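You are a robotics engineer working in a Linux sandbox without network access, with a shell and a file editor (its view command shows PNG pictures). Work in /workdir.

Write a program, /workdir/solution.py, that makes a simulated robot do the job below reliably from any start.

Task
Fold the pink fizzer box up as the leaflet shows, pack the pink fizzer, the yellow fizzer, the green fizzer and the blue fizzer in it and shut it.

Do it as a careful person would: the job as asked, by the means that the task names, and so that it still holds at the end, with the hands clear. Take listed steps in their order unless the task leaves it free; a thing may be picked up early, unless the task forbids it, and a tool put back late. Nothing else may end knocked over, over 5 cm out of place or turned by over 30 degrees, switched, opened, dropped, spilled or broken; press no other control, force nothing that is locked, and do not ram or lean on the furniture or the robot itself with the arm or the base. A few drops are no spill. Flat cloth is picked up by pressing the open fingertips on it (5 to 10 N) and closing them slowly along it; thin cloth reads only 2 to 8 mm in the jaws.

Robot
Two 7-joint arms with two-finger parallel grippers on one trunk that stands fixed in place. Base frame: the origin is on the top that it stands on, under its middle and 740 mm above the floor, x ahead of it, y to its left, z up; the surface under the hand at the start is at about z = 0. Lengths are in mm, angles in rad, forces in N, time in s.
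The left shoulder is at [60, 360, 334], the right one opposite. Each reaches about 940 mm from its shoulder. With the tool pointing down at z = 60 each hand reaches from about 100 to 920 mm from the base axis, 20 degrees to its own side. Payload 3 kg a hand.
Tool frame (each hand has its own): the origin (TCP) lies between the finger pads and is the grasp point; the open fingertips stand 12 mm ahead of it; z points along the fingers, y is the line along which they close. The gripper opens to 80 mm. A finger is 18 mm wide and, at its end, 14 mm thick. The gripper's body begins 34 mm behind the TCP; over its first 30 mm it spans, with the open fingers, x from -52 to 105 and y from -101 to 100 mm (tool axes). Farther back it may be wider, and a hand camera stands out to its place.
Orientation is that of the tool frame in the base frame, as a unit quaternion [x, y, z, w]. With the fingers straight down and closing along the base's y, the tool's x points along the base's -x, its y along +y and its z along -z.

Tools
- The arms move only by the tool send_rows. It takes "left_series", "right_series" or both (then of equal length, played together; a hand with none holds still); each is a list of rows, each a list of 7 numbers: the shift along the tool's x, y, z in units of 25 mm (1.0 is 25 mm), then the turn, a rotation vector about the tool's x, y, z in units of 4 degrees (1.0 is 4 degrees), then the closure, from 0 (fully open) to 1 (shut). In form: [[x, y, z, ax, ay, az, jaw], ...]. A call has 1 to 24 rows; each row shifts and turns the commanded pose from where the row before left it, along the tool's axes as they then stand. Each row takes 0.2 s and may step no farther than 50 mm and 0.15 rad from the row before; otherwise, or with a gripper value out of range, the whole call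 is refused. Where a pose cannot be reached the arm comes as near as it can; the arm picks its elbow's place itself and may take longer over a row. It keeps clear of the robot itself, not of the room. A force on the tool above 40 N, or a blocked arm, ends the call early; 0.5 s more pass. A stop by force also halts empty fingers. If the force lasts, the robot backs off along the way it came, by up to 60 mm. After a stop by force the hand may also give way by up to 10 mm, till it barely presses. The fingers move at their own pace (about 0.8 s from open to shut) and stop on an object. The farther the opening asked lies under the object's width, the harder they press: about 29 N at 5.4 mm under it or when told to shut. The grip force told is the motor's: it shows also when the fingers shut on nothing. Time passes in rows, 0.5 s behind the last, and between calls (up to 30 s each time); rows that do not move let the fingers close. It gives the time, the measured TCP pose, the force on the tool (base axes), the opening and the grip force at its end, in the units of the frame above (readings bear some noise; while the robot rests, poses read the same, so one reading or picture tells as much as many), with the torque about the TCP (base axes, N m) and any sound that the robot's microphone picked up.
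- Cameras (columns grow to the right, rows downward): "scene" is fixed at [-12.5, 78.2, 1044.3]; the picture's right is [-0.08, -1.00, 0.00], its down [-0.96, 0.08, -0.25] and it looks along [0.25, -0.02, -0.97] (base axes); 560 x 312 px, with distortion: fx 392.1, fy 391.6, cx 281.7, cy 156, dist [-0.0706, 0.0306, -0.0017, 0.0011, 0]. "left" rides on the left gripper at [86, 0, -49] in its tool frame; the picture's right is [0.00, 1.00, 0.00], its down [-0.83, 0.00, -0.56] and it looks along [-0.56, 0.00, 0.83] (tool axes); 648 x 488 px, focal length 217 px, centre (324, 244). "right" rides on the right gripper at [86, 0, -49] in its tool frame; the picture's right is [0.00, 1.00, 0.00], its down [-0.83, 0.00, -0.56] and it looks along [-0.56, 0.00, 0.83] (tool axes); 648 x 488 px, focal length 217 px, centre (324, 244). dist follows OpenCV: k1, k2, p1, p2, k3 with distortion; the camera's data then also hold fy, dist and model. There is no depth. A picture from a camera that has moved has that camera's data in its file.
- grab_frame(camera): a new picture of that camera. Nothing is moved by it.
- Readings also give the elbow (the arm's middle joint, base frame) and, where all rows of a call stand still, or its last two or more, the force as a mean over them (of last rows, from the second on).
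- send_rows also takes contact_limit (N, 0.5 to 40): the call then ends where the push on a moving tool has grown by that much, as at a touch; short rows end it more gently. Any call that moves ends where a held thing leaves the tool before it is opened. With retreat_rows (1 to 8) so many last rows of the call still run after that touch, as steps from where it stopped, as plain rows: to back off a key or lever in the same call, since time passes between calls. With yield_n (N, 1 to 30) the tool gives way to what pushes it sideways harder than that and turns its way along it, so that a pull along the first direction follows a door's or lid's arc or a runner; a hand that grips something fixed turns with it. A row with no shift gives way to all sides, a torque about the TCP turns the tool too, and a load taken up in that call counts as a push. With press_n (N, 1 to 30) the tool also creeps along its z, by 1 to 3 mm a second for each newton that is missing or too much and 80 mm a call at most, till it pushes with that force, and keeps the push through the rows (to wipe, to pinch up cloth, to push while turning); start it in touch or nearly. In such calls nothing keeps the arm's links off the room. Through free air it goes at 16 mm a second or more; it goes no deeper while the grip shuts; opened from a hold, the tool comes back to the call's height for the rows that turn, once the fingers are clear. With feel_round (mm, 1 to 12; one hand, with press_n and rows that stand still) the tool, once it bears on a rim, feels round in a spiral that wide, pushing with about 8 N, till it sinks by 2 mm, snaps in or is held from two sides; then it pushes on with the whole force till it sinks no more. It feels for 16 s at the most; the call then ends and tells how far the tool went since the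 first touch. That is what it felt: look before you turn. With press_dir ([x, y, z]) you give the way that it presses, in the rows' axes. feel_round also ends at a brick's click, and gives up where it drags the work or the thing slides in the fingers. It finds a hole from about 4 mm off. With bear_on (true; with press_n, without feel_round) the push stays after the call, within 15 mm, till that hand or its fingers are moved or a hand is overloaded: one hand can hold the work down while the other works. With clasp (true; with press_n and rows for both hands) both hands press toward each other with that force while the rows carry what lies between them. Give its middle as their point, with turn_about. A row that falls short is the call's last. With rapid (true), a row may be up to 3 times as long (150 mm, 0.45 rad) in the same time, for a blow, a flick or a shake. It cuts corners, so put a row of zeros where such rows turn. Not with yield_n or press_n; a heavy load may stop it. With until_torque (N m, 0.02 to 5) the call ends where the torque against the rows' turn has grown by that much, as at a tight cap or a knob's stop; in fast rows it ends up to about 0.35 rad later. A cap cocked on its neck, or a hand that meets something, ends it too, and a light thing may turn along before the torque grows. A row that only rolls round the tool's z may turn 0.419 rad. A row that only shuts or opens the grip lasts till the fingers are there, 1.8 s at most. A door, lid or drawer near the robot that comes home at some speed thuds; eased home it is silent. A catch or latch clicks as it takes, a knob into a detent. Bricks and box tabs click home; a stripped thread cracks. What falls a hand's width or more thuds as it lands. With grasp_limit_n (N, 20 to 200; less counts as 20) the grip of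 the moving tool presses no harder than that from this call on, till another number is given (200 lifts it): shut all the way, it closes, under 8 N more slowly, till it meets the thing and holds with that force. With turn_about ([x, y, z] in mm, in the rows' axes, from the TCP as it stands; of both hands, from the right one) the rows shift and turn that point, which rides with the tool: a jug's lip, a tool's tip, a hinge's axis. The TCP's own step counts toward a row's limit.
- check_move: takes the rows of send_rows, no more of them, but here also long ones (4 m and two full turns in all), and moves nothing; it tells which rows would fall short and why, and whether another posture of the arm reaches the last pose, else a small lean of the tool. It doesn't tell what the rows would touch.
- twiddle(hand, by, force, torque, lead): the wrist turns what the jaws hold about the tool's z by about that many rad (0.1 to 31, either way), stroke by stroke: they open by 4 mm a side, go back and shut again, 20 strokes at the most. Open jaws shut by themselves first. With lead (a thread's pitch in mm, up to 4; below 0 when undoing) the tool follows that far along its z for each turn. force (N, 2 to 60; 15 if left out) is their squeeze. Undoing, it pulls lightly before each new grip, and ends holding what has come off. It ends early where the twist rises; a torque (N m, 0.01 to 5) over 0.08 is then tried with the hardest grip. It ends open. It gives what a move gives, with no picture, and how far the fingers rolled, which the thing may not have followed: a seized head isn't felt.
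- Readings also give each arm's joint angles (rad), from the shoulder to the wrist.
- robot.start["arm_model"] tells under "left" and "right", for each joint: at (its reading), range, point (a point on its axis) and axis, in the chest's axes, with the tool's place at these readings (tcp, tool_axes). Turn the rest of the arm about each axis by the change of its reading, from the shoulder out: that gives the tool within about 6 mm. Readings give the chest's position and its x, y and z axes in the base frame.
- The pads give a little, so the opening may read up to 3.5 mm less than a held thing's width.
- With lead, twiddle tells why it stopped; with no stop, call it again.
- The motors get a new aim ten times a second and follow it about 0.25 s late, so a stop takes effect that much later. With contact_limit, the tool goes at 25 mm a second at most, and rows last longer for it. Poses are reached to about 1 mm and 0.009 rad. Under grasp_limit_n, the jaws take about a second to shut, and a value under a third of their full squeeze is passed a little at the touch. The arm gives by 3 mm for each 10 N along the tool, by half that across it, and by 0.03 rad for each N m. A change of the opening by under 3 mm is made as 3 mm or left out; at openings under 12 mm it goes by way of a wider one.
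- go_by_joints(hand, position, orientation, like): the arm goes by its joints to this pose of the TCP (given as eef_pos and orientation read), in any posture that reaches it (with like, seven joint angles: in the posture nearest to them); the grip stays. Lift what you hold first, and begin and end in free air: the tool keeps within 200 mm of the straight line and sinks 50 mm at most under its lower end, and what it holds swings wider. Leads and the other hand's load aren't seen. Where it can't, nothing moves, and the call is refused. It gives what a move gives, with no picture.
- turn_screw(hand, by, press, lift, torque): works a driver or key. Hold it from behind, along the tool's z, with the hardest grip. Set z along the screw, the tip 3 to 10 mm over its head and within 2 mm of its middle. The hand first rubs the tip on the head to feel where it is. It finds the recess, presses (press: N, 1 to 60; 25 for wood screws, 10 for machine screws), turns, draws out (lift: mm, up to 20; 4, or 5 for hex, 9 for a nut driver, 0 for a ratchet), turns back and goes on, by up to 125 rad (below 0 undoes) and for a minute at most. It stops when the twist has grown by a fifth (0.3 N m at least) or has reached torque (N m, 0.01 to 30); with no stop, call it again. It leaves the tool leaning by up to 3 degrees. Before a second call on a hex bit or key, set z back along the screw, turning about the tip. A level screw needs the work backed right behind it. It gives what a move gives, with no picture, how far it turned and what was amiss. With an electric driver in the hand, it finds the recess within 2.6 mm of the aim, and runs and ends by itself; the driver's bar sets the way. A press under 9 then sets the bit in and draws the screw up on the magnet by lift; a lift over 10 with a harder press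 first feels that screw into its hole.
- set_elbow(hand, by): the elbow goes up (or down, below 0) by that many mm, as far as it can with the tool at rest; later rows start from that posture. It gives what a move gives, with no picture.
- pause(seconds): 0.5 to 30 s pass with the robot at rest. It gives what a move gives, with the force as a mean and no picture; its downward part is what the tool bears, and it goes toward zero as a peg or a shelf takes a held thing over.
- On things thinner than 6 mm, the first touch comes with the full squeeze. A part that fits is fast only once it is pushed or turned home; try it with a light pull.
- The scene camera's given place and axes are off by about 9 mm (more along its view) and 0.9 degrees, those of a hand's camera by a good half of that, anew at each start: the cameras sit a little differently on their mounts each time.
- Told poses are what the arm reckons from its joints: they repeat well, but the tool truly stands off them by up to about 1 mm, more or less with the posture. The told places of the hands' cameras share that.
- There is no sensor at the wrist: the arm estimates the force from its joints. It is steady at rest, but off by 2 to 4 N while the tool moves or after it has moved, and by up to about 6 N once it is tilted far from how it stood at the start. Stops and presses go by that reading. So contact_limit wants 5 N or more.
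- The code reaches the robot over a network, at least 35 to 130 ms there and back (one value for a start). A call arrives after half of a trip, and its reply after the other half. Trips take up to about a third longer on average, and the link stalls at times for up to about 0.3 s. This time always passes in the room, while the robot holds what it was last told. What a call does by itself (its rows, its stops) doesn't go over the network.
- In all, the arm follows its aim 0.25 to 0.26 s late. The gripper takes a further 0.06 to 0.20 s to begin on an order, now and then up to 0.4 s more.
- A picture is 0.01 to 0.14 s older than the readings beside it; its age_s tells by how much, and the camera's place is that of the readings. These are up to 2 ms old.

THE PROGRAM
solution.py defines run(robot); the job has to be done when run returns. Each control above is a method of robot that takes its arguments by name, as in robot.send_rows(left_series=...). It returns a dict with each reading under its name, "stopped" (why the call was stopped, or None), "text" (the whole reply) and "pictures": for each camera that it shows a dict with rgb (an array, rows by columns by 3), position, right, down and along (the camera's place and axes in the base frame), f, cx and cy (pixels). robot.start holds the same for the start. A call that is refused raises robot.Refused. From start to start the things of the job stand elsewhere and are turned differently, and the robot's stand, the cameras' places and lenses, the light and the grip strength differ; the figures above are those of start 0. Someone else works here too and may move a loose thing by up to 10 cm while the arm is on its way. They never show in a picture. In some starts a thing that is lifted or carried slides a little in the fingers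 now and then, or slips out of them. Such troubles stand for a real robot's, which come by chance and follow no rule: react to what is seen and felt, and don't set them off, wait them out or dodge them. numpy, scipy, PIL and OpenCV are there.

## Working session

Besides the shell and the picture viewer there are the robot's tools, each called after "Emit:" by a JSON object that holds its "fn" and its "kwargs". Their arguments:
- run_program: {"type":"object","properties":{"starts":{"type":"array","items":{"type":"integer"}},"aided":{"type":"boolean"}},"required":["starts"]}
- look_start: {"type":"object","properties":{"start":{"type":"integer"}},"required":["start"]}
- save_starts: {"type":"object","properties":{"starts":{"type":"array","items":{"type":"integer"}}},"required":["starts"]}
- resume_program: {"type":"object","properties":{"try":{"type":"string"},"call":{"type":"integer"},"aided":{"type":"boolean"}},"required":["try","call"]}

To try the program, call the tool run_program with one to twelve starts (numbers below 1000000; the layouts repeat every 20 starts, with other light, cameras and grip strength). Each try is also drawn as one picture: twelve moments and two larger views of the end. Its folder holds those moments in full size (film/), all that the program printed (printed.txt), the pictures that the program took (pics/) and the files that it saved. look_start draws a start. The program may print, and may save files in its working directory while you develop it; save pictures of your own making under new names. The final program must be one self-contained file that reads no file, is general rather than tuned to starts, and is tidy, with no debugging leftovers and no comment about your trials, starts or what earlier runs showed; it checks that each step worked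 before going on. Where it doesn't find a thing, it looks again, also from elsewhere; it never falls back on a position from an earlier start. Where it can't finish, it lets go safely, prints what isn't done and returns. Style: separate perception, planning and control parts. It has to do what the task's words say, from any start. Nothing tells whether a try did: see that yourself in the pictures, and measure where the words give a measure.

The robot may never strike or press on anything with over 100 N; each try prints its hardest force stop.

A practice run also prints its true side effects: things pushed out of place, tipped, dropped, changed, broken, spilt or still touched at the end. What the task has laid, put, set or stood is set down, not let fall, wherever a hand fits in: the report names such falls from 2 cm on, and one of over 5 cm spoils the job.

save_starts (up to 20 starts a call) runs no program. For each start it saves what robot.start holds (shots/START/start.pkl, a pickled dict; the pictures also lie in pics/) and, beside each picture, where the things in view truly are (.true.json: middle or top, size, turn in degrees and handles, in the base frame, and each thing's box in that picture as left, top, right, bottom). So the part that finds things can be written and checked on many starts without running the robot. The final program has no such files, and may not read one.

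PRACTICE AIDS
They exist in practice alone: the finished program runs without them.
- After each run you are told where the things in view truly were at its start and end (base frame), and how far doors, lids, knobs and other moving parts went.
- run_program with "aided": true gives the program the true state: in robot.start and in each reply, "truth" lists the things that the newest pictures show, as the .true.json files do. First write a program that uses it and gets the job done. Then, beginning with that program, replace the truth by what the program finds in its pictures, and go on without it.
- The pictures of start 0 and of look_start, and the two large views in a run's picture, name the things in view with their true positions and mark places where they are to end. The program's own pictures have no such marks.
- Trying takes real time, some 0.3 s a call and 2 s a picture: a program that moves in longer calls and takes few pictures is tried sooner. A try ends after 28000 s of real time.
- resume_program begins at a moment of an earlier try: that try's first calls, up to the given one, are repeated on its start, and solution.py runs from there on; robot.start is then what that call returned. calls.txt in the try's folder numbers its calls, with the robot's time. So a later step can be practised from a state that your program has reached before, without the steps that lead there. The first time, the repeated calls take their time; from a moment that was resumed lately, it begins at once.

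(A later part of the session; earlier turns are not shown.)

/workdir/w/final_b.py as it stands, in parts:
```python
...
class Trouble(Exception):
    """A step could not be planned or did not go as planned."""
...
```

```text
start 167: the program ran to its end; ended at 1330 s after 730 calls; force stops 1, the hardest at 40 N; side effects: none; picture: runs/120_start167/film.png
truly, at the start (base frame, mm): pink fizzer box middle [337.0, -164.0, 2.0], turned 172.0 degrees; pink fizzer middle [327.0, 349.0, 13.0], turned -83.0 degrees; pink fizzer box inside top [336.0, -165.0, 3.0], turned 172.0 degrees; yellow fizzer middle [336.0, 273.0, 13.0], turned -83.0 degrees; green fizzer middle [402.0, 358.0, 13.0], turned -83.0 degrees; blue fizzer middle [411.0, 282.0, 13.0], turned -83.0 degrees; pink fizzer box left front ear middle [452.0, -81.0, 2.0], turned to -0.0 degrees (shut 90.0, open 0.0); pink fizzer box left side middle [439.0, -178.0, 2.0], turned to 0.0 degrees (shut 90.0, open 0.0); fizzer box leaflet middle [572.0, 154.0, 133.0], turned -90.0 degrees; pink fizzer box front wall middle [350.0, -69.0, 2.0], turned to -0.0 degrees (shut 90.0, open 0.0); pink fizzer box wall top middle [353.0, -44.0, 2.0], turned to -0.0 degrees (shut 90.0, open 0.0); fizzer tray middle [369.0, 315.0, 6.0], turned -83.0 degrees; pink fizzer box inner wall middle [356.0, -20.0, 2.0], turned to 0.0 degrees (shut 90.0, open 0.0); pink fizzer box left back ear middle [426.0, -272.0, 2.0], turned to 0.0 degrees (shut 90.0, open 0.0); pink fizzer box back wall middle [324.0, -259.0, 2.0], turned to -0.0 degrees (shut 90.0, open 0.0); pink fizzer box right front ear middle [248.0, -53.0, 2.0], turned to -0.0 degrees (shut 90.0, open 0.0)
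truly, at the end (base frame, mm): pink fizzer box inside top [309.0, -90.0, 3.0], turned -161.0 degrees; pink fizzer box back wall middle [333.0, -159.0, 23.0], turned to 88.9 degrees (shut 90.0, open 0.0); pink fizzer box lid middle [310.0, -94.0, 41.0], turned to 93.6 degrees (shut 90.0, open 0.0); pink fizzer box wall top middle [285.0, -22.0, 45.0], turned to 87.4 degrees (shut 90.0, open 0.0); fizzer box leaflet middle [572.0, 154.0, 133.0], turned -90.0 degrees; pink fizzer box left lid wing middle [382.0, -67.0, 25.0], turned to 90.0 degrees (shut 90.0, open 0.0); pink fizzer box left side middle [385.0, -62.0, 23.0], turned to 89.5 degrees (shut 90.0, open 0.0); pink fizzer box front wall middle [284.0, -19.0, 23.0], turned to 89.3 degrees (shut 90.0, open 0.0); pink fizzer box inner wall middle [286.0, -25.0, 24.0], turned to 91.7 degrees (shut 90.0, open 0.0); pink fizzer box right side middle [231.0, -116.0, 23.0], turned to 89.6 degrees (shut 90.0, open 0.0); fizzer tray middle [372.0, 317.0, 6.0], turned -84.0 degrees; purple t-shirt middle [574.0, -420.0, 29.0], its own corners (two of the hem, then the upper outer ends) [[544.0, -433.0, 7.0], [570.0, -440.0, 1.0], [634.0, -508.0, 1.0], [549.0, -322.0, 2.0]], the middle of its top edge [620.0, -405.0, 2.0], 22% lying open
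truly, parts that move: pink fizzer box left front ear turns from 90 (shut) to 0 (open) degrees: -0 at the start, -5 to 142.3 on the way, 89.5 at the end; pink fizzer box left side turns from 90 (shut) to 0 (open) degrees: 0 at the start, 0 to 138.1 on the way, 89.5 at the end; pink fizzer box front wall turns from 90 (shut) to 0 (open) degrees: -0 at the start, -0.1 to 91.5 on the way, 89.3 at the end; pink fizzer box wall top turns from 90 (shut) to 0 (open) degrees: -0 at the start, -0 to 96.8 on the way, 87.4 at the end; pink fizzer box inner wall turns from 90 (shut) to 0 (open) degrees: 0 at the start, 0 to 111 on the way, 91.7 at the end; pink fizzer box left back ear turns from 90 (shut) to 0 (open) degrees: 0 at the start, -5.2 to 146.7 on the way, 89.5 at the end; pink fizzer box back wall turns from 90 (shut) to 0 (open) degrees: -0 at the start, -2.1 to 90.6 on the way, 88.9 at the end; pink fizzer box right front ear turns from 90 (shut) to 0 (open) degrees: -0 at the start, -0 to 146.9 on the way, 89.5 at the end
While packing the pink fizzer: the fingers did not get down beside the pink fizzer
The box is folded, packed and shut.

start 168: the program ran to its end; ended at 1258 s after 675 calls; force stops 0; side effects: none; picture: runs/120_start168/film.png
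truly, at the start (base frame, mm): pink fizzer box middle [352.0, -74.0, 2.0], turned -167.0 degrees; pink fizzer middle [313.0, 299.0, 13.0], turned -116.0 degrees; pink fizzer box inside top [352.0, -75.0, 3.0], turned -167.0 degrees; yellow fizzer middle [280.0, 231.0, 13.0], turned -116.0 degrees; green fizzer middle [381.0, 266.0, 13.0], turned -116.0 degrees; blue fizzer middle [349.0, 198.0, 13.0], turned -116.0 degrees; fizzer box leaflet middle [579.0, 228.0, 133.0], turned -88.0 degrees; pink fizzer box left front ear middle [431.0, 44.0, 2.0], turned to -0.0 degrees (shut 90.0, open 0.0); pink fizzer box left side middle [453.0, -51.0, 2.0], turned to 0.0 degrees (shut 90.0, open 0.0); pink fizzer box left back ear middle [473.0, -144.0, 2.0], turned to 0.0 degrees (shut 90.0, open 0.0); pink fizzer box front wall middle [331.0, 20.0, 2.0], turned to -0.0 degrees (shut 90.0, open 0.0); pink fizzer box wall top middle [326.0, 44.0, 2.0], turned to -0.0 degrees (shut 90.0, open 0.0); pink fizzer box inner wall middle [320.0, 68.0, 2.0], turned to 0.0 degrees (shut 90.0, open 0.0); pink fizzer box back wall middle [373.0, -167.0, 2.0], turned to -0.0 degrees (shut 90.0, open 0.0); pink fizzer box left lid wing middle [484.0, -238.0, 2.0], turned to 0.0 degrees (shut 90.0, open 0.0); fizzer tray middle [331.0, 249.0, 6.0], turned -116.0 degrees
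truly, at the end (base frame, mm): pink fizzer box inside top [300.0, -110.0, 3.0], turned -162.0 degrees; pink fizzer box back wall middle [323.0, -180.0, 23.0], turned to 87.1 degrees (shut 90.0, open 0.0); pink fizzer box lid middle [302.0, -115.0, 43.0], turned to 93.9 degrees (shut 90.0, open 0.0); pink fizzer box left lid wing middle [374.0, -89.0, 27.0], turned to 90.0 degrees (shut 90.0, open 0.0); pink fizzer box left side middle [377.0, -83.0, 23.0], turned to 89.5 degrees (shut 90.0, open 0.0); pink fizzer box wall top middle [277.0, -41.0, 45.0], turned to 89.0 degrees (shut 90.0, open 0.0); fizzer tray middle [331.0, 249.0, 6.0], turned -116.0 degrees; pink fizzer box front wall middle [276.0, -38.0, 23.0], turned to 89.3 degrees (shut 90.0, open 0.0); pink fizzer box inner wall middle [279.0, -44.0, 23.0], turned to 90.0 degrees (shut 90.0, open 0.0); pink fizzer box right lid wing middle [228.0, -136.0, 27.0], turned to 90.6 degrees (shut 90.0, open 0.0); fizzer box leaflet middle [579.0, 228.0, 133.0], turned -88.0 degrees; pink fizzer box lid flap middle [280.0, -49.0, 25.0], turned to 85.6 degrees (shut 90.0, open 0.0); pink fizzer box right side middle [222.0, -134.0, 23.0], turned to 89.5 degrees (shut 90.0, open 0.0); purple t-shirt middle [624.0, -369.0, 29.0], its own corners (two of the hem, then the upper outer ends) [[594.0, -383.0, 7.0], [620.0, -390.0, 1.0], [684.0, -458.0, 1.0], [599.0, -272.0, 2.0]], the middle of its top edge [670.0, -355.0, 2.0], 22% lying open
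truly, parts that move: pink fizzer box left front ear turns from 90 (shut) to 0 (open) degrees: -0 at the start, -5.8 to 142.7 on the way, 89.5 at the end; pink fizzer box left side turns from 90 (shut) to 0 (open) degrees: 0 at the start, -0.1 to 138.6 on the way, 89.5 at the end; pink fizzer box left back ear turns from 90 (shut) to 0 (open) degrees: 0 at the start, -6.1 to 147.3 on the way, 89.3 at the end; pink fizzer box front wall turns from 90 (shut) to 0 (open) degrees: -0 at the start, -0.1 to 90.9 on the way, 89.3 at the end; pink fizzer box wall top turns from 90 (shut) to 0 (open) degrees: -0 at the start, -0 to 98.1 on the way, 89 at the end; pink fizzer box inner wall turns from 90 (shut) to 0 (open) degrees: 0 at the start, 0 to 110.6 on the way, 90 at the end; pink fizzer box back wall turns from 90 (shut) to 0 (open) degrees: -0 at the start, -1.5 to 90.6 on the way, 87.1 at the end; pink fizzer box left lid wing turns from 90 (shut) to 0 (open) degrees: 0 at the start, 0 to 151.7 on the way, 90 at the end
While folding the left side up: right hand out of reach, approached as far as the arm can: row 9 (row 9: joint 6, 7 at its end (1 is at the shoulder); short by 4.0 mm and 0.035 rad)
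While packing the blue fizzer: stopped in row 12 (right hand): the held thing left the tool; the commanded pose is now the measured one
The box is folded, packed and shut.

start 169: the program ran to its end; ended at 1287 s after 689 calls; force stops 0; side effects: none; picture: runs/120_start169/film.png
truly, at the start (base frame, mm): pink fizzer box middle [286.0, -79.0, 2.0], turned 140.0 degrees; pink fizzer middle [256.0, 281.0, 13.0], turned -2.0 degrees; pink fizzer box inside top [285.0, -80.0, 3.0], turned 140.0 degrees; yellow fizzer middle [332.0, 278.0, 13.0], turned -2.0 degrees; green fizzer middle [259.0, 357.0, 13.0], turned -2.0 degrees; blue fizzer middle [335.0, 354.0, 13.0], turned -2.0 degrees; fizzer box leaflet middle [534.0, 269.0, 133.0], turned -84.0 degrees; fizzer tray middle [296.0, 318.0, 6.0], turned -2.0 degrees; pink fizzer box inner wall middle [380.0, 33.0, 2.0], turned to 0.0 degrees (shut 90.0, open 0.0); pink fizzer box left front ear middle [428.0, -70.0, 2.0], turned to -0.0 degrees (shut 90.0, open 0.0); pink fizzer box wall top middle [364.0, 14.0, 2.0], turned to -0.0 degrees (shut 90.0, open 0.0); pink fizzer box front wall middle [348.0, -5.0, 2.0], turned to -0.0 degrees (shut 90.0, open 0.0); pink fizzer box left side middle [365.0, -145.0, 2.0], turned to 0.0 degrees (shut 90.0, open 0.0); pink fizzer box right front ear middle [271.0, 63.0, 2.0], turned to -0.0 degrees (shut 90.0, open 0.0)
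truly, at the end (base frame, mm): pink fizzer box inside top [304.0, -90.0, 3.0], turned -162.0 degrees; pink fizzer box back wall middle [328.0, -160.0, 23.0], turned to 87.0 degrees (shut 90.0, open 0.0); pink fizzer box lid middle [306.0, -96.0, 45.0], turned to 92.7 degrees (shut 90.0, open 0.0); pink fizzer box wall top middle [282.0, -21.0, 45.0], turned to 87.7 degrees (shut 90.0, open 0.0); pink fizzer box left lid wing middle [377.0, -69.0, 29.0], turned to 94.7 degrees (shut 90.0, open 0.0); pink fizzer box left side middle [381.0, -63.0, 23.0], turned to 89.8 degrees (shut 90.0, open 0.0); pink fizzer box front wall middle [281.0, -18.0, 23.0], turned to 89.3 degrees (shut 90.0, open 0.0); fizzer box leaflet middle [534.0, 269.0, 133.0], turned -84.0 degrees; pink fizzer box lid flap middle [284.0, -29.0, 28.0], turned to 86.7 degrees (shut 90.0, open 0.0); pink fizzer box inner wall middle [283.0, -25.0, 24.0], turned to 91.3 degrees (shut 90.0, open 0.0); pink fizzer box right lid wing middle [232.0, -117.0, 29.0], turned to 87.9 degrees (shut 90.0, open 0.0); pink fizzer box right side middle [226.0, -114.0, 23.0], turned to 89.4 degrees (shut 90.0, open 0.0); fizzer tray middle [295.0, 319.0, 6.0], turned -3.0 degrees; purple t-shirt middle [625.0, -371.0, 30.0], its own corners (two of the hem, then the upper outer ends) [[594.0, -383.0, 8.0], [620.0, -390.0, 1.0], [684.0, -458.0, 1.0], [599.0, -272.0, 2.0]], the middle of its top edge [670.0, -355.0, 2.0], 22% lying open
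truly, parts that move: pink fizzer box inner wall turns from 90 (shut) to 0 (open) degrees: 0 at the start, 0 to 109.3 on the way, 91.3 at the end; pink fizzer box left front ear turns from 90 (shut) to 0 (open) degrees: -0 at the start, -8.6 to 143.3 on the way, 89.5 at the end; pink fizzer box wall top turns from 90 (shut) to 0 (open) degrees: -0 at the start, -0 to 98.3 on the way, 87.7 at the end; pink fizzer box front wall turns from 90 (shut) to 0 (open) degrees: -0 at the start, -0 to 90.8 on the way, 89.3 at the end; pink fizzer box left side turns from 90 (shut) to 0 (open) degrees: 0 at the start, 0 to 140.3 on the way, 89.8 at the end; pink fizzer box right front ear turns from 90 (shut) to 0 (open) degrees: -0 at the start, -2 to 144.9 on the way, 89.5 at the end; pink fizzer box left back ear turns from 90 (shut) to 0 (open) degrees: 0 at the start, -8.9 to 150.2 on the way, 89.3 at the end; pink fizzer box left lid wing turns from 90 (shut) to 0 (open) degrees: 0 at the start, 0 to 158.5 on the way, 94.7 at the end
The box is folded, packed and shut.

start 172: the program ran to its end; ended at 1328 s after 704 calls; force stops 0; side effects: none; picture: runs/120_start172/film.png
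truly, at the start (base frame, mm): pink fizzer box middle [292.0, -33.0, 2.0], turned 167.0 degrees; pink fizzer middle [373.0, 300.0, 13.0], turned 137.0 degrees; yellow fizzer middle [317.0, 352.0, 13.0], turned 137.0 degrees; green fizzer middle [321.0, 244.0, 13.0], turned 137.0 degrees; blue fizzer middle [265.0, 296.0, 13.0], turned 137.0 degrees; fizzer box leaflet middle [560.0, 285.0, 133.0], turned -86.0 degrees; pink fizzer box left front ear middle [414.0, 40.0, 2.0], turned to -0.0 degrees (shut 90.0, open 0.0); pink fizzer box left side middle [392.0, -56.0, 2.0], turned to 0.0 degrees (shut 90.0, open 0.0); pink fizzer box inner wall middle [324.0, 109.0, 2.0], turned to 0.0 degrees (shut 90.0, open 0.0); pink fizzer box wall top middle [319.0, 85.0, 2.0], turned to -0.0 degrees (shut 90.0, open 0.0); pink fizzer box front wall middle [313.0, 60.0, 2.0], turned to -0.0 degrees (shut 90.0, open 0.0); pink fizzer box left back ear middle [371.0, -148.0, 2.0], turned to 0.0 degrees (shut 90.0, open 0.0); fizzer tray middle [319.0, 298.0, 6.0], turned 137.0 degrees; pink fizzer box back wall middle [270.0, -126.0, 2.0], turned to -0.0 degrees (shut 90.0, open 0.0)
truly, at the end (base frame, mm): pink fizzer box inside top [302.0, -83.0, 3.0], turned -166.0 degrees; pink fizzer box back wall middle [319.0, -155.0, 23.0], turned to 87.2 degrees (shut 90.0, open 0.0); pink fizzer box wall top middle [285.0, -13.0, 45.0], turned to 85.9 degrees (shut 90.0, open 0.0); pink fizzer box lid middle [303.0, -89.0, 44.0], turned to 93.5 degrees (shut 90.0, open 0.0); pink fizzer box left lid wing middle [376.0, -68.0, 27.0], turned to 93.6 degrees (shut 90.0, open 0.0); pink fizzer box front wall middle [284.0, -9.0, 23.0], turned to 89.3 degrees (shut 90.0, open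 0.0); pink fizzer box left side middle [381.0, -63.0, 23.0], turned to 89.7 degrees (shut 90.0, open 0.0); pink fizzer box inner wall middle [285.0, -16.0, 24.0], turned to 93.1 degrees (shut 90.0, open 0.0); pink fizzer box lid flap middle [286.0, -21.0, 26.0], turned to 86.0 degrees (shut 90.0, open 0.0); purple t-shirt middle [574.0, -321.0, 30.0], its own corners (two of the hem, then the upper outer ends) [[544.0, -333.0, 8.0], [570.0, -340.0, 1.0], [634.0, -408.0, 1.0], [549.0, -222.0, 2.0]], the middle of its top edge [620.0, -305.0, 2.0], 22% lying open; fizzer tray middle [319.0, 298.0, 6.0], turned 137.0 degrees; fizzer box leaflet middle [560.0, 285.0, 133.0], turned -86.0 degrees; pink fizzer box right side middle [222.0, -101.0, 23.0], turned to 89.4 degrees (shut 90.0, open 0.0)
truly, parts that move: pink fizzer box left front ear turns from 90 (shut) to 0 (open) degrees: -0 at the start, -10.6 to 144.9 on the way, 89.5 at the end; pink fizzer box left side turns from 90 (shut) to 0 (open) degrees: 0 at the start, 0 to 141.3 on the way, 89.7 at the end; pink fizzer box inner wall turns from 90 (shut) to 0 (open) degrees: 0 at the start, 0 to 110.3 on the way, 93.1 at the end; pink fizzer box wall top turns from 90 (shut) to 0 (open) degrees: -0 at the start, -0 to 97.9 on the way, 85.9 at the end; pink fizzer box front wall turns from 90 (shut) to 0 (open) degrees: -0 at the start, -0.1 to 91.3 on the way, 89.3 at the end; pink fizzer box left back ear turns from 90 (shut) to 0 (open) degrees: 0 at the start, -11 to 144.5 on the way, 89.3 at the end; pink fizzer box back wall turns from 90 (shut) to 0 (open) degrees: -0 at the start, -1 to 90.6 on the way, 87.2 at the end; pink fizzer box lid turns from 90 (shut) to 0 (open) degrees: 0 at the start, -0.2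 to 93.5 on the way, 93.5 at the end
The box is folded, packed and shut.

start 173: the program ran to its end; ended at 1298 s after 648 calls; force stops 0; side effects: none; picture: runs/120_start173/film.png
truly, at the start (base frame, mm): pink fizzer box middle [327.0, -59.0, 2.0], turned 171.0 degrees; pink fizzer middle [332.0, 333.0, 13.0], turned 94.0 degrees; pink fizzer box inside top [327.0, -61.0, 3.0], turned 171.0 degrees; yellow fizzer middle [327.0, 409.0, 13.0], turned 94.0 degrees; green fizzer middle [256.0, 328.0, 13.0], turned 94.0 degrees; blue fizzer middle [251.0, 404.0, 13.0], turned 94.0 degrees; fizzer box leaflet middle [599.0, 249.0, 133.0], turned -88.0 degrees; pink fizzer box left front ear middle [443.0, 22.0, 2.0], turned to -0.0 degrees (shut 90.0, open 0.0); fizzer tray middle [292.0, 368.0, 6.0], turned 94.0 degrees; pink fizzer box left side middle [429.0, -75.0, 2.0], turned to 0.0 degrees (shut 90.0, open 0.0); pink fizzer box left back ear middle [414.0, -169.0, 2.0], turned to 0.0 degrees (shut 90.0, open 0.0); pink fizzer box front wall middle [341.0, 35.0, 2.0], turned to -0.0 degrees (shut 90.0, open 0.0); pink fizzer box wall top middle [345.0, 60.0, 2.0], turned to -0.0 degrees (shut 90.0, open 0.0); pink fizzer box inner wall middle [349.0, 84.0, 2.0], turned to 0.0 degrees (shut 90.0, open 0.0); pink fizzer box back wall middle [312.0, -154.0, 2.0], turned to -0.0 degrees (shut 90.0, open 0.0); pink fizzer box left lid wing middle [390.0, -260.0, 2.0], turned to 0.0 degrees (shut 90.0, open 0.0)
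truly, at the end (base frame, mm): pink fizzer box inside top [318.0, -135.0, 3.0], turned -168.0 degrees; pink fizzer box lid middle [319.0, -141.0, 45.0], turned to 92.9 degrees (shut 90.0, open 0.0); pink fizzer box back wall middle [334.0, -207.0, 23.0], turned to 87.0 degrees (shut 90.0, open 0.0); pink fizzer box left lid wing middle [394.0, -122.0, 28.0], turned to 91.2 degrees (shut 90.0, open 0.0); pink fizzer box left side middle [398.0, -116.0, 23.0], turned to 89.5 degrees (shut 90.0, open 0.0); pink fizzer box wall top middle [303.0, -64.0, 45.0], turned to 86.5 degrees (shut 90.0, open 0.0); pink fizzer box lid flap middle [304.0, -72.0, 28.0], turned to 86.6 degrees (shut 90.0, open 0.0); pink fizzer box right side middle [238.0, -151.0, 23.0], turned to 89.5 degrees (shut 90.0, open 0.0); pink fizzer box inner wall middle [303.0, -68.0, 24.0], turned to 92.5 degrees (shut 90.0, open 0.0); pink fizzer box front wall middle [302.0, -61.0, 23.0], turned to 89.3 degrees (shut 90.0, open 0.0); fizzer box leaflet middle [599.0, 249.0, 133.0], turned -88.0 degrees; purple t-shirt middle [626.0, -372.0, 31.0], its own corners (two of the hem, then the upper outer ends) [[594.0, -383.0, 9.0], [620.0, -390.0, 1.0], [684.0, -458.0, 1.0], [599.0, -272.0, 2.0]], the middle of its top edge [670.0, -355.0, 2.0], 21% lying open; fizzer tray middle [292.0, 368.0, 6.0], turned 94.0 degrees
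truly, parts that move: pink fizzer box left front ear turns from 90 (shut) to 0 (open) degrees: -0 at the start, -7.8 to 144.1 on the way, 89.5 at the end; pink fizzer box left side turns from 90 (shut) to 0 (open) degrees: 0 at the start, 0 to 140 on the way, 89.5 at the end; pink fizzer box left back ear turns from 90 (shut) to 0 (open) degrees: 0 at the start, -8.1 to 148.3 on the way, 89.3 at the end; pink fizzer box front wall turns from 90 (shut) to 0 (open) degrees: -0 at the start, -0.1 to 90.9 on the way, 89.3 at the end; pink fizzer box wall top turns from 90 (shut) to 0 (open) degrees: -0 at the start, -0 to 98.3 on the way, 86.5 at the end; pink fizzer box inner wall turns from 90 (shut) to 0 (open) degrees: 0 at the start, 0 to 110.1 on the way, 92.5 at the end; pink fizzer box back wall turns from 90 (shut) to 0 (open) degrees: -0 at the start, -1.2 to 90.6 on the way, 87 at the end; pink fizzer box left lid wing turns from 90 (shut) to 0 (open) degrees: 0 at the start, 0 to 153.5 on the way, 91.2 at the end
The box is folded, packed and shut.

start 174: the program ran to its end; ended at 1266 s after 681 calls; force stops 0; side effects: none; picture: runs/120_start174/film.png
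truly, at the start (base frame, mm): pink fizzer box middle [400.0, -108.0, 2.0], turned 119.0 degrees; pink fizzer middle [334.0, 297.0, 13.0], turned 165.0 degrees; pink fizzer box inside top [398.0, -108.0, 3.0], turned 119.0 degrees; yellow fizzer middle [261.0, 316.0, 13.0], turned 165.0 degrees; green fizzer middle [315.0, 224.0, 13.0], turned 165.0 degrees; blue fizzer middle [242.0, 243.0, 13.0], turned 165.0 degrees; pink fizzer box inner wall middle [527.0, -37.0, 2.0], turned to 0.0 degrees (shut 90.0, open 0.0); pink fizzer box wall top middle [505.0, -49.0, 2.0], turned to -0.0 degrees (shut 90.0, open 0.0); pink fizzer box left front ear middle [535.0, -150.0, 2.0], turned to -0.0 degrees (shut 90.0, open 0.0); pink fizzer box front wall middle [484.0, -61.0, 2.0], turned to -0.0 degrees (shut 90.0, open 0.0); pink fizzer box left side middle [450.0, -198.0, 2.0], turned to 0.0 degrees (shut 90.0, open 0.0); pink fizzer box right front ear middle [436.0, 30.0, 2.0], turned to -0.0 degrees (shut 90.0, open 0.0); fizzer box leaflet middle [573.0, 259.0, 133.0], turned -95.0 degrees; pink fizzer box right side middle [350.0, -17.0, 2.0], turned to 0.0 degrees (shut 90.0, open 0.0); pink fizzer box left back ear middle [366.0, -244.0, 2.0], turned to 0.0 degrees (shut 90.0, open 0.0); pink fizzer box back wall middle [316.0, -154.0, 2.0], turned to -0.0 degrees (shut 90.0, open 0.0)
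truly, at the end (base frame, mm): pink fizzer box inside top [300.0, -91.0, 3.0], turned -163.0 degrees; pink fizzer box back wall middle [322.0, -160.0, 23.0], turned to 89.7 degrees (shut 90.0, open 0.0); pink fizzer box lid middle [302.0, -95.0, 41.0], turned to 92.9 degrees (shut 90.0, open 0.0); pink fizzer box wall top middle [279.0, -22.0, 45.0], turned to 87.8 degrees (shut 90.0, open 0.0); pink fizzer box left lid wing middle [375.0, -70.0, 25.0], turned to 88.2 degrees (shut 90.0, open 0.0); pink fizzer box left side middle [378.0, -65.0, 23.0], turned to 89.7 degrees (shut 90.0, open 0.0); pink fizzer box front wall middle [278.0, -19.0, 23.0], turned to 89.3 degrees (shut 90.0, open 0.0); pink fizzer box inner wall middle [280.0, -26.0, 24.0], turned to 91.3 degrees (shut 90.0, open 0.0); fizzer tray middle [288.0, 270.0, 6.0], turned 165.0 degrees; fizzer box leaflet middle [573.0, 259.0, 133.0], turned -95.0 degrees; pink fizzer box right side middle [222.0, -114.0, 23.0], turned to 89.4 degrees (shut 90.0, open 0.0); purple t-shirt middle [625.0, -371.0, 30.0], its own corners (two of the hem, then the upper outer ends) [[594.0, -383.0, 8.0], [620.0, -390.0, 1.0], [684.0, -458.0, 1.0], [599.0, -272.0, 2.0]], the middle of its top edge [670.0, -355.0, 2.0], 22% lying open
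truly, parts that move: pink fizzer box inner wall turns from 90 (shut) to 0 (open) degrees: 0 at the start, 0 to 110.4 on the way, 91.3 at the end; pink fizzer box wall top turns from 90 (shut) to 0 (open) degrees: -0 at the start, -0 to 98.3 on the way, 87.8 at the end; pink fizzer box left front ear turns from 90 (shut) to 0 (open) degrees: -0 at the start, -6.7 to 143.2 on the way, 89.5 at the end; pink fizzer box front wall turns from 90 (shut) to 0 (open) degrees: -0 at the start, -0 to 90.8 on the way, 89.3 at the end; pink fizzer box left side turns from 90 (shut) to 0 (open) degrees: 0 at the start, -0.1 to 139.4 on the way, 89.7 at the end; pink fizzer box right front ear turns from 90 (shut) to 0 (open) degrees: -0 at the start, -0.3 to 144.3 on the way, 90.2 at the end; pink fizzer box right side turns from 90 (shut) to 0 (open) degrees: 0 at the start, 0 to 134.4 on the way, 89.4 at the end; pink fizzer box left back ear turns from 90 (shut) to 0 (open) degrees: 0 at the start, -7.1 to 149.9 on the way, 89.5 at the end
While folding the left lid wing up: right hand out of reach, approached as far as the arm can: row 1 (row 1: joint 6, 7 at its end (1 is at the shoulder); short by 2.0 mm and 0.087 rad)
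The box is folded, packed and shut.
```

```bash
cd /workdir && cmp solution.py w/final_b.py && ls runs/120_start162 runs/120_start162/film | head -40; for r in 113 114 115 116 119 120; do echo "run $r: $(ls -d runs/${r}_* | wc -l) starts, wing slips: $(cat runs/${r}_*/printed.txt | grep -c 'wing slipped')"; grep -c "wing slipped" runs/${r}_*/printed.txt | grep -v ":0"; done
```

```text
runs/120_start162:
calls.txt
film
film.png
pics
printed.txt
solution.py

runs/120_start162/film:
00_0s.png
01_52s.png
02_100s.png
03_179s.png
04_281s.png
05_441s.png
06_648s.png
07_801s.png
08_994s.png
09_1292s.png
10_1592s.png
11_1943s.png
run 113: 2 starts, wing slips: 0
run 114: 12 starts, wing slips: 0
run 115: 12 starts, wing slips: 0
run 116: 12 starts, wing slips: 1
runs/116_start144/printed.txt:1
run 119: 12 starts, wing slips: 0
run 120: 12 starts, wing slips: 10
runs/120_start161/printed.txt:3
runs/120_start162/printed.txt:7
```

View /workdir/runs/120_start162/film.png

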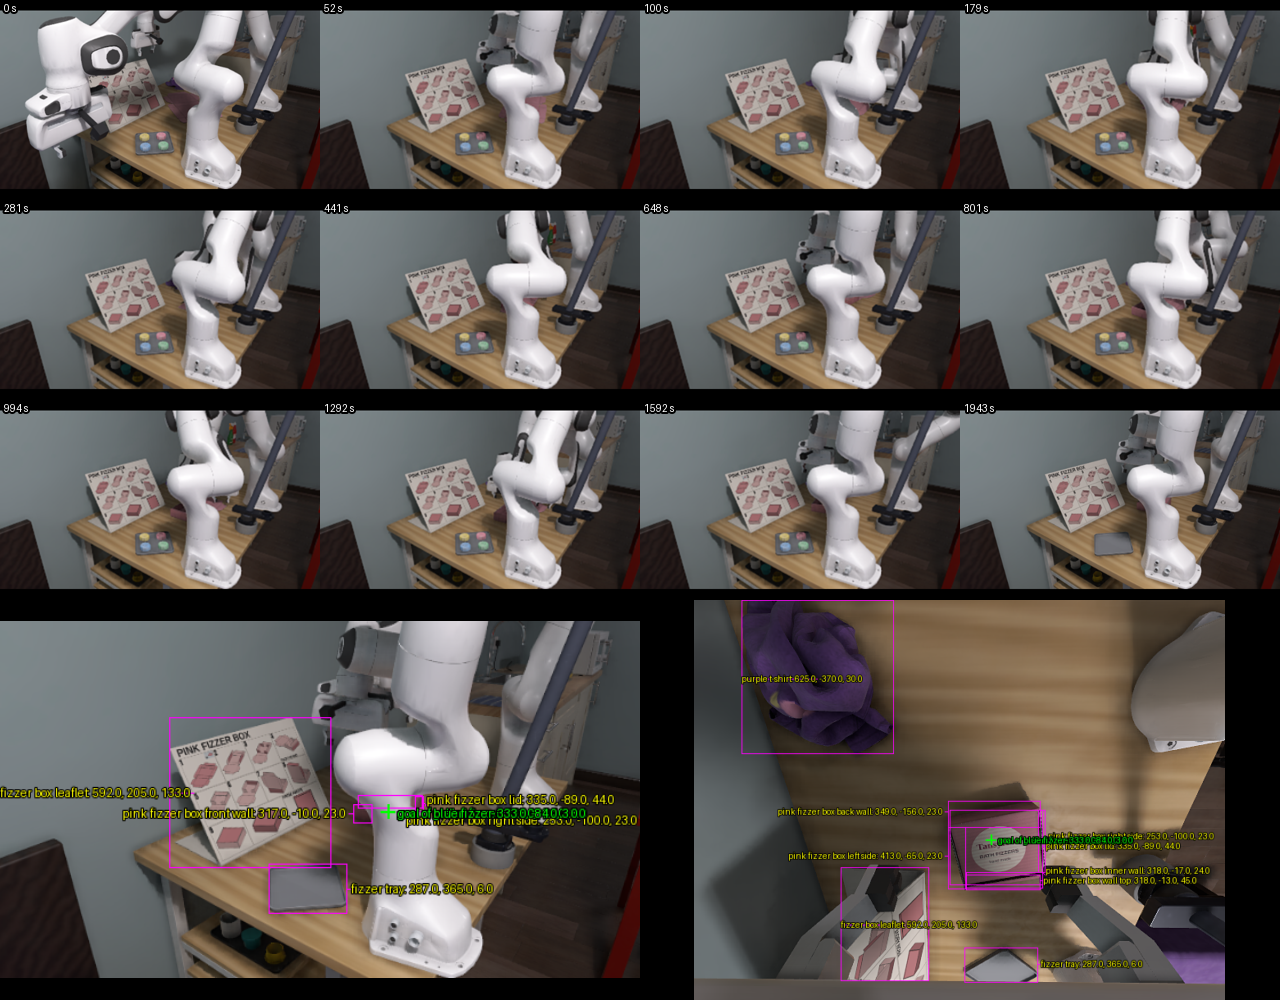

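```bash
cd /workdir && sed -n 1,3p runs/120_start162/calls.txt | cut -c1-250; grep -n "" runs/120_start162/calls.txt | sed -n 395,440p | cut -c1-140; cat dev/rs dev/mk; grep -n "def resume" -A25 dev/*.py | head -60; diff <(grep -v DEV src_115/50_steps.py) <(grep -v DEV src/50_steps.py)
```

```text
1 1.2 s send_rows
2 3.6 s go_by_joints
3 7.1 s go_by_joints
395:395 753.6 s send_rows
396:396 754.7 s send_rows
397:397 757.1 s send_rows
398:398 758.0 s send_rows
399:399 759.2 s send_rows
400:400 762.0 s send_rows
401:401 763.7 s go_by_joints
402:402 767.2 s go_by_joints
403:403 767.3 s grab_frame
404:404 767.5 s grab_frame
405:405 773.4 s go_by_joints
406:406 775.0 s go_by_joints
407:407 777.1 s send_rows
408:408 777.2 s grab_frame
409:409 777.4 s grab_frame
410:410 778.9 s send_rows
411:411 781.5 s send_rows
412:412 783.4 s send_rows
413:413 787.1 s send_rows
414:414 788.9 s send_rows
415:415 790.1 s send_rows
416:416 793.6 s send_rows
417:417 795.0 s send_rows
418:418 796.1 s send_rows
419:419 798.6 s send_rows
420:420 801.2 s send_rows
421:421 803.8 s send_rows
422:422 807.9 s send_rows
423:423 809.7 s send_rows
424:424 813.2 s send_rows
425:425 814.6 s send_rows
426:426 815.6 s send_rows
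427:427 818.1 s send_rows
428:428 820.7 s send_rows
429:429 823.6 s send_rows
430:430 827.8 s send_rows
431:431 829.7 s send_rows
432:432 833.1 s send_rows
433:433 834.5 s send_rows
434:434 835.5 s send_rows
435:435 838.0 s send_rows
436:436 838.9 s send_rows
437:437 840.1 s send_rows
438:438 842.2 s send_rows
439:439 844.3 s go_by_joints
440:440 847.0 s go_by_joints
# usage: sh dev/rs <file> <try> <call>: builds solution.py with the job's state at that look
sh dev/mk $1; python3 - $2 $3 >> solution.py <<'P'
import pickle,sys,zlib,base64
S=pickle.load(open('runs/%s/states.pkl'%sys.argv[1],'rb'))[int(sys.argv[2])]
print('import zlib,base64\nSTATE=pickle.loads(zlib.decompress(base64.b64decode(%r)))'%base64.b64encode(zlib.compress(pickle.dumps(S))))
P
cat src/[1-6]*.py dev/shim.py dev/f0.py dev/$1.py dev/tail.py > solution.py; python3 -m py_compile solution.py
dev/f0.py:22:def resume(j,stages):
dev/f0.py-23-    j.stages=stages
dev/f0.py-24-    if STATE:
dev/f0.py-25-        restore(j,STATE); NC[0]=STATE['n']
dev/f0.py-26-        if 'truth' in j.drive.reading: TRUTH.update(STATE['truth'])
dev/f0.py-27-        for k in list(stages)[:-STATE['left']]: del stages[k]
dev/f0.py-28-    note(j.drive.reading)
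3a4
> # A step's stations are places (x, y, yaw) of the box at which the two arms have most room.
162a164,165
>         if box.lid_slope > 110:
>             return []
205a209,211
>         # Across a short span both hands shift outward, by way of their openings, so as to stay apart.
>         span = np.linalg.norm(BLANK[name].frame.p - BLANK[opposite].frame.p) + self.length + BLANK[opposite].length
>         self.opening, self.stop_opening = np.clip([span - 168, 2 * (275 - span)], 16, WIDE)
220,221c226,227
<         roll = -np.degrees((self.length * sind(min(angle, 25)) - CARD) / (WIDE + FINGER))
<         return pad_at(self.length * cosd(angle) + reach, level + self.length * sind(angle), roll)
---
>         roll = -np.degrees((self.length * sind(min(angle, 25)) - CARD) / (self.opening + FINGER))
>         return pad_at(self.length * cosd(angle) + reach, level + self.length * sind(angle), roll, self.opening)
234c240
<         panel, opposite, fold = BLANK[self.name], BLANK[self.opposite], box.folds[self.opposite]
---
>         opposite, fold = BLANK[self.opposite], box.folds[self.opposite]
238d243
<         span = np.linalg.norm(panel.frame.p - opposite.frame.p) + self.length + opposite.length
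240,241c245
<         place = back_at(edge + 2, -1.3 if fold < self.STARTED else 2, -1,
<                         np.clip(2 * (275 - span), 16, WIDE))
---
>         place = back_at(edge + 2, -1.3 if fold < self.STARTED else 2, -1, self.stop_opening)
281c285
<         pad, risen = (0, WIDE / 2, TIP), 0.0
---
>         pad, risen = (0, self.opening / 2, TIP), 0.0
389,392d392
<         take_wall(holder, self.pinch)
<         ready = self.under(0).moved(x=self.run_up)
<         together({holder: [self.pinch.moved(z=self.LIFT)], worker: [ready.moved(z=12)]}, step=12)
<         worker.go(ready, self.under(0), step=5)
394,397c394,396
<         try:
<             together({holder: [self.pinch], worker: arc[:1]}, step=4, contact_limit=18)
<         except Halted as halt:
<             raise Trouble("the box has slid in the fingers") from halt
---
>         take_wall(holder, self.pinch)
>         if not self.get_under(worker, holder, arc[0]):
>             raise Trouble("the box has slid in the fingers")
403a403,417
>     def get_under(self, worker, holder, bearing):
>         """Lifts the box and sets it down with the strip on a finger. Tells whether that worked.
> 
>         If the box slides in the fingers, the finger meets the lid's end instead and would buckle the lid.
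>         """
>         ready, resting = self.under(0).moved(x=self.run_up), View(holder.name, holder.picture())
>         together({holder: [self.pinch.moved(z=self.LIFT)], worker: [ready.moved(z=12)]}, step=12)
>         worker.go(ready, self.under(0), step=5)
>         high_enough = self.front or not has_slid(resting, View(holder.name, holder.picture()))
>         try:
>             together({holder: [self.pinch], worker: [bearing if high_enough else ready]}, step=4, contact_limit=18)
>         except Halted:
>             return False
>         return high_enough
> 
567c581
<         self.eyes.sight([self.eyes.view(hand.name, hand.drive.picture(hand.name))], self.colour)
---
>         self.eyes.sight([self.eyes.view(hand.name, hand.picture())], self.colour)
606c620
<         return box.folds["back wall"] + box.folds["lid"] < 174
---
>         return box.lid_slope < 174
624c638
<         slope = min(box.folds["back wall"] + box.folds["lid"], 140)
---
>         slope = min(box.lid_slope, 140)
628c642
<                 Role(BLANK["front wall"].frame, [self.guiding(-16, 56), self.guiding(30, 105)],
---
>                 Role(BLANK["front wall"].frame, [self.guiding(-16, 56), self.guiding(30, 105), self.guiding(10, 34)],
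632c646
<         slope = min(box.folds["back wall"] + box.folds["lid"], 140)
---
>         slope = min(box.lid_slope, 140)
635c649
<         guide.go(self.guiding(-16, 62), self.guiding(38, 64), self.guiding(38, 108), step=14)
---
>         guide.go(*[self.guiding(-16, 62)] * 2, self.guiding(38, 64), self.guiding(38, 108), step=14)
```

```bash
cd /workdir && for r in 115 119; do echo "#### $r"; for d in runs/${r}_*; do echo -n "$d: "; awk '/^==/{on=($0 ~ /lid wing/); if(on) printf " |%s %s %s:", $4, $(NF-1), $NF} on&&/prised/{printf " P"; for(i=2;i<=NF;i++) if($i ~ /^[RL]w=/) printf " %s",$i}' $d/log.txt; echo; done; done
```

```text
#### 115
runs/115_start122:  |left rc lc: P |right lc rc: P Rw=7 Lw=18 P Rw=16 Lw=19 |left rc la:
runs/115_start123:  |left rc lc: P Lw=18 |right lc rc: P Rw=4 Lw=22 P Rw=9 Lw=23 |left rc- la:
runs/115_start125:  |right lc rc: P Rw=18 |left ra lc: P Rw=21 Lw=16 |right la- ra:
runs/115_start127:  |right lc rc: P Rw=8 P Rw=19 Lw=2 |left rc lc: P Rw=21 Lw=17 |right la ra:
runs/115_start128:  |left rc lc: P Lw=16 |right lc rc: P Rw=7 Lw=20 P Rw=15 Lw=20 |left ra+ la: |right la- ra:
runs/115_start129:  |left rc lc: P |right lc rc: P Rw=6 Lw=24 P Rw=15 Lw=24 |left rc- la:
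runs/115_start132:  |left rc lc: P Lw=19 |right lc rc: P |left rc+ la:
runs/115_start133:  |left rc lc: P |right lc rc: P Rw=6 Lw=17 P Rw=15 Lw=18 |left rc- la:
runs/115_start134:  |right lc rc: P Rw=8 P Rw=20 |left rc lc: P Rw=21 Lw=21 |right la- ra:
runs/115_start135:  |right lc rc: P Rw=17 |left rc lc: P Rw=21 Lw=19 |right la- ra:
runs/115_start136:  |left ra lc: P |right lc rc: P Rw=6 Lw=20 P Rw=12 Lw=20 |left rc- la:
runs/115_start138:  |right lc ra: P Rw=16 |left ra lc: P Rw=19 Lw=17 |right la- ra:
#### 119
runs/119_start122:  |right lc rc: P P Rw=18 |left rc lc: P Rw=21 Lw=17 |right la ra:
runs/119_start133:  |right lc rc: P P Rw=44 Lw=2 |left rc la: P Rw=51 Lw=14 |right la- ra:
runs/119_start141:  |left rc lc: P P Lw=26 |right lc rc: P Rw=7 Lw=27 P Rw=16 Lw=28 |left rc la:
runs/119_start142:  |right lc rc: P Rw=9 |left rc lc: P Rw=12 Lw=19 |right la- ra: |right la- ra:
runs/119_start143:  |left rc lc: P P Lw=24 |right lc rc: P Rw=5 Lw=26 P Rw=12 Lw=27 |left rc- la:
runs/119_start145:  |right lc rc: P Rw=9 |left rc lc: P |right la ra:
runs/119_start147:  |left rc lc: P |right lc rc: P P Rw=15 Lw=19 |left rc- la:
runs/119_start148:  |right lc rc: P P Rw=23 |left rc lc: P Rw=24 Lw=16 |right lc- ra: |left rc la: |left rc la:
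runs/119_start149:  |left ra lc: P P Lw=22 |right lc rc: P Rw=12 Lw=24 |left rc+ la:
runs/119_start152:  |left rc lc: P P Lw=23 |right lc rc: P Rw=6 Lw=22 P Rw=14 Lw=23 |left ra+ la: |right la ra:
runs/119_start154:  |right lc rc: P |left rc lc: P P Lw=26 |left rc+ lc: |right la- ra: |right lc- ra:
runs/119_start85:  |left rc lc: P P Lw=23 |right lc rc: P Rw=8 Lw=26 P Rw=15 Lw=26 |left ra+ la: |right la- ra:
```

```bash
cd /workdir && cat dev/f0.py dev/f1.py dev/tail.py; ls dev; grep -A14 "== folding the left lid wing" runs/119_start152/log.txt | head -24 | cut -c1-150; grep -A10 "== folding the left lid wing" runs/115_start132/log.txt | head -12 | cut -c1-150
```

```text
def seen(b,sure):
    o='seen n=%d %.2f (%d,%d,%d)'%(NC[0],sure,b.x,b.y,b.yaw%360)
    new={SH[n]:round(v) for n,v in b.folds.items() if abs(v-LAST.get(SH[n],0))>2.5}; LAST.update(new); o+=''.join(' %s=%d'%i for i in new.items())
    if TRUTH:
        T=true_box(); o+=' | err %s'%wrap(b.place-T.place)+''.join(' %s%+d'%(SH[n],b.folds[n]-T.folds[n]) for n in CREASES if abs(b.folds[n]-T.folds[n])>(5 if n!='wall top' else 13))
    log(o)
LAST={}; STATE=None; STATES={}
_look,_survey=Job.look,Job.survey
def save(j):
    e=j.eyes; STATES[NC[0]]=dict(n=NC[0],mounts={h:(m.p,m.R) for h,m in e.mounts.items()},box=(*e.box.place,e.box.folds),tray_rim=e.tray_rim,fixed=e.fixed.astype(np.float32),fizzers=dict(e.fizzers),set_down=set(j.set_down),left=len(j.stages),truth=dict(TRUTH))
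    pickle.dump(STATES,open('states.pkl','wb'))
def look(j,x,f):
    TAG[0]='look'; _look(j,x,f); TAG[0]='hover'; save(j)
    if f: log('   fizzers',*['%s%s'%(c[0],j.eyes.box.frame.inverse().apply(j.eyes.fizzers[c])[:2].round().astype(int)) for c in COLOURS])
def survey(j):
    if STATE: return j.look(j.eyes.box,False)
    TAG[0]='survey'; _survey(j); TAG[0]='hover'; seen(j.eyes.box,1); save(j)
Job.look,Job.survey=look,survey
def restore(j,S):
    e=j.eyes; e.mounts={h:Pose(*m) for h,m in S['mounts'].items()}; e.box=Box(*S['box']); e.tray_rim,e.fixed,e.fizzers,j.set_down=S['tray_rim'],S['fixed'],dict(S['fizzers']),S['set_down']
    e.unsure=set(); j.planner.set_obstacles(e.obstacles)
def resume(j,stages):
    j.stages=stages
    if STATE:
        restore(j,STATE); NC[0]=STATE['n']
        if 'truth' in j.drive.reading: TRUTH.update(STATE['truth'])
        for k in list(stages)[:-STATE['left']]: del stages[k]
    note(j.drive.reading)
_run=run
def run(robot):
    try: _run(robot)
    except Exception: log(''.join(traceback.format_exc().splitlines(True)[-5:]))
    pickle.dump(CALLS,open('calls.pkl','wb'))
at.py
base0.py
base1.py
best.py
coll.py
dry.py
e1.py
e2.py
e3.py
e4.py
e5.py
e6.py
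e7.py
e8.py
e9.py
ed.py
env.py
f0.py
f1.py
f2.py
f3.py
fail.py
fin
fz.py
gaps.py
hf.py
hv.py
kin.py
kin0.py
lay.py
lg
lgs
maps.py
mk
mont.py
ops1.py
ops2.py
pr.py
pre.py
pt.py
refusals.py
rs
sh.py
shim.py
shut2.py
sidemap.py
t.py
t2.py
tail.py
tr
viz.py
== folding the left lid wing up  rc lc
   gap 27 l m0.79 room 59 r m0.39 room 92
   stayed [0.8 0.1 0. ] 0.98
  push -32 -1.5 r[16.   1.   2.3] w63 F[27 -1  2] Lw=2 box=316,26,2/-179/0
   HALT n=341 stopped in row 13 (left hand): the arm was blocked (hand on something outside); the commanded pose i
  up r[ 1.8 -0.  14.4] w56 F[ 1 -1  5] Lw=8 box=316,27,2/-179/0
  up r[-1.1 -0.3 17. ] w57 F[ 0 -1  2] box=317,27,2/-178/0
   resync left [-9.7 -0.7 -1.2] [0.3 0.3 0.8] 0.6
  prised
  push -32 0.3 r[17.   0.3  4.5] w63 F[26 -2  4] Lw=13 box=306,29,2/-176/0
   HALT n=352 stopped in row 13 (left hand): the arm was blocked (hand on something outside); the commanded pose i
  up r[ 5.6  0.8 19.2] w61 F[17 -1 10] Lw=41 box=299,30,2/-176/0
   HALT n=354 stopped in row 1 (left hand): the arm was blocked (hand on something outside); the commanded pose is
  up r[ 0.6  0.3 21.9] w60 F[12 -1  7] Lw=46 box=296,30,2/-176/0
   resync left [-20.5   0.3  -0.8] [-10.    1.4   3.1] 0.6
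--
== folding the left lid wing up  ra+ la
   gap 53 l m0.26 room 63 r m0.43 room 101
   stayed [0. 0. 0.] 0.94
  fold r[-23.2   0.4  13.6] w40 F[0 1 5] l[12.3  0.5  4.8] w60 F[ 3  1 -3] Rw=82 Lw=158 box=310,38,5/-176/3
seen n=428 0.99 (310,38,184) Lw=93 | err [-0.1  0.9 -0.6]
== folding the right lid wing up  la ra
   gap 60 l m0.55 room 91 r m0.58 room 92
   stayed [-0.2  0.  -0. ] 0.98
== folding the left lid wing up  rc lc
   gap 59 l m0.87 room 37 r m0.28 room 75
   stayed [0. 0. 0.] 0.98
  push -25 0.1 r[20.9  0.9  2.3] w80 F[27  0  2] Lw=3 box=326,-9,2/176/0
  up r[15.5  1.2 20. ] w80 F[20 -2  7] Lw=34 box=326,-8,2/176/0
  up r[12.1  1.1 25.1] w80 F[15 -1  9] Lw=44
  prised Lw=19 box=333,-6,2/178/0
  fold r[15.3  0.3 19.4] w40 F[ 6 -1  0] l[96.4  0.1  1.3] w78 F[11 -2  4] Lw=52 box=325,-5,2/178/0
seen n=368 0.99 (329,-5,177) Lw=21 | err [-1.2 -0.2  0.4]
   slide 68 2 to [291.7  -3.5 164.7] in 1 tested 28 1 level 0.8 22
== dragging the box to where the arms have room [ 38.2   0.  -12.7] rc la
--
```

```bash
cd /workdir && cat > dev/f2.py <<'E'
_resume=resume
def resume(j,stages):
    _resume(j,stages)
    def stop(): raise Trouble("practice ends here")
    stages["the fizzers are not all packed"]=stop
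E
sh dev/mk f2
```

```text
(no output)
```

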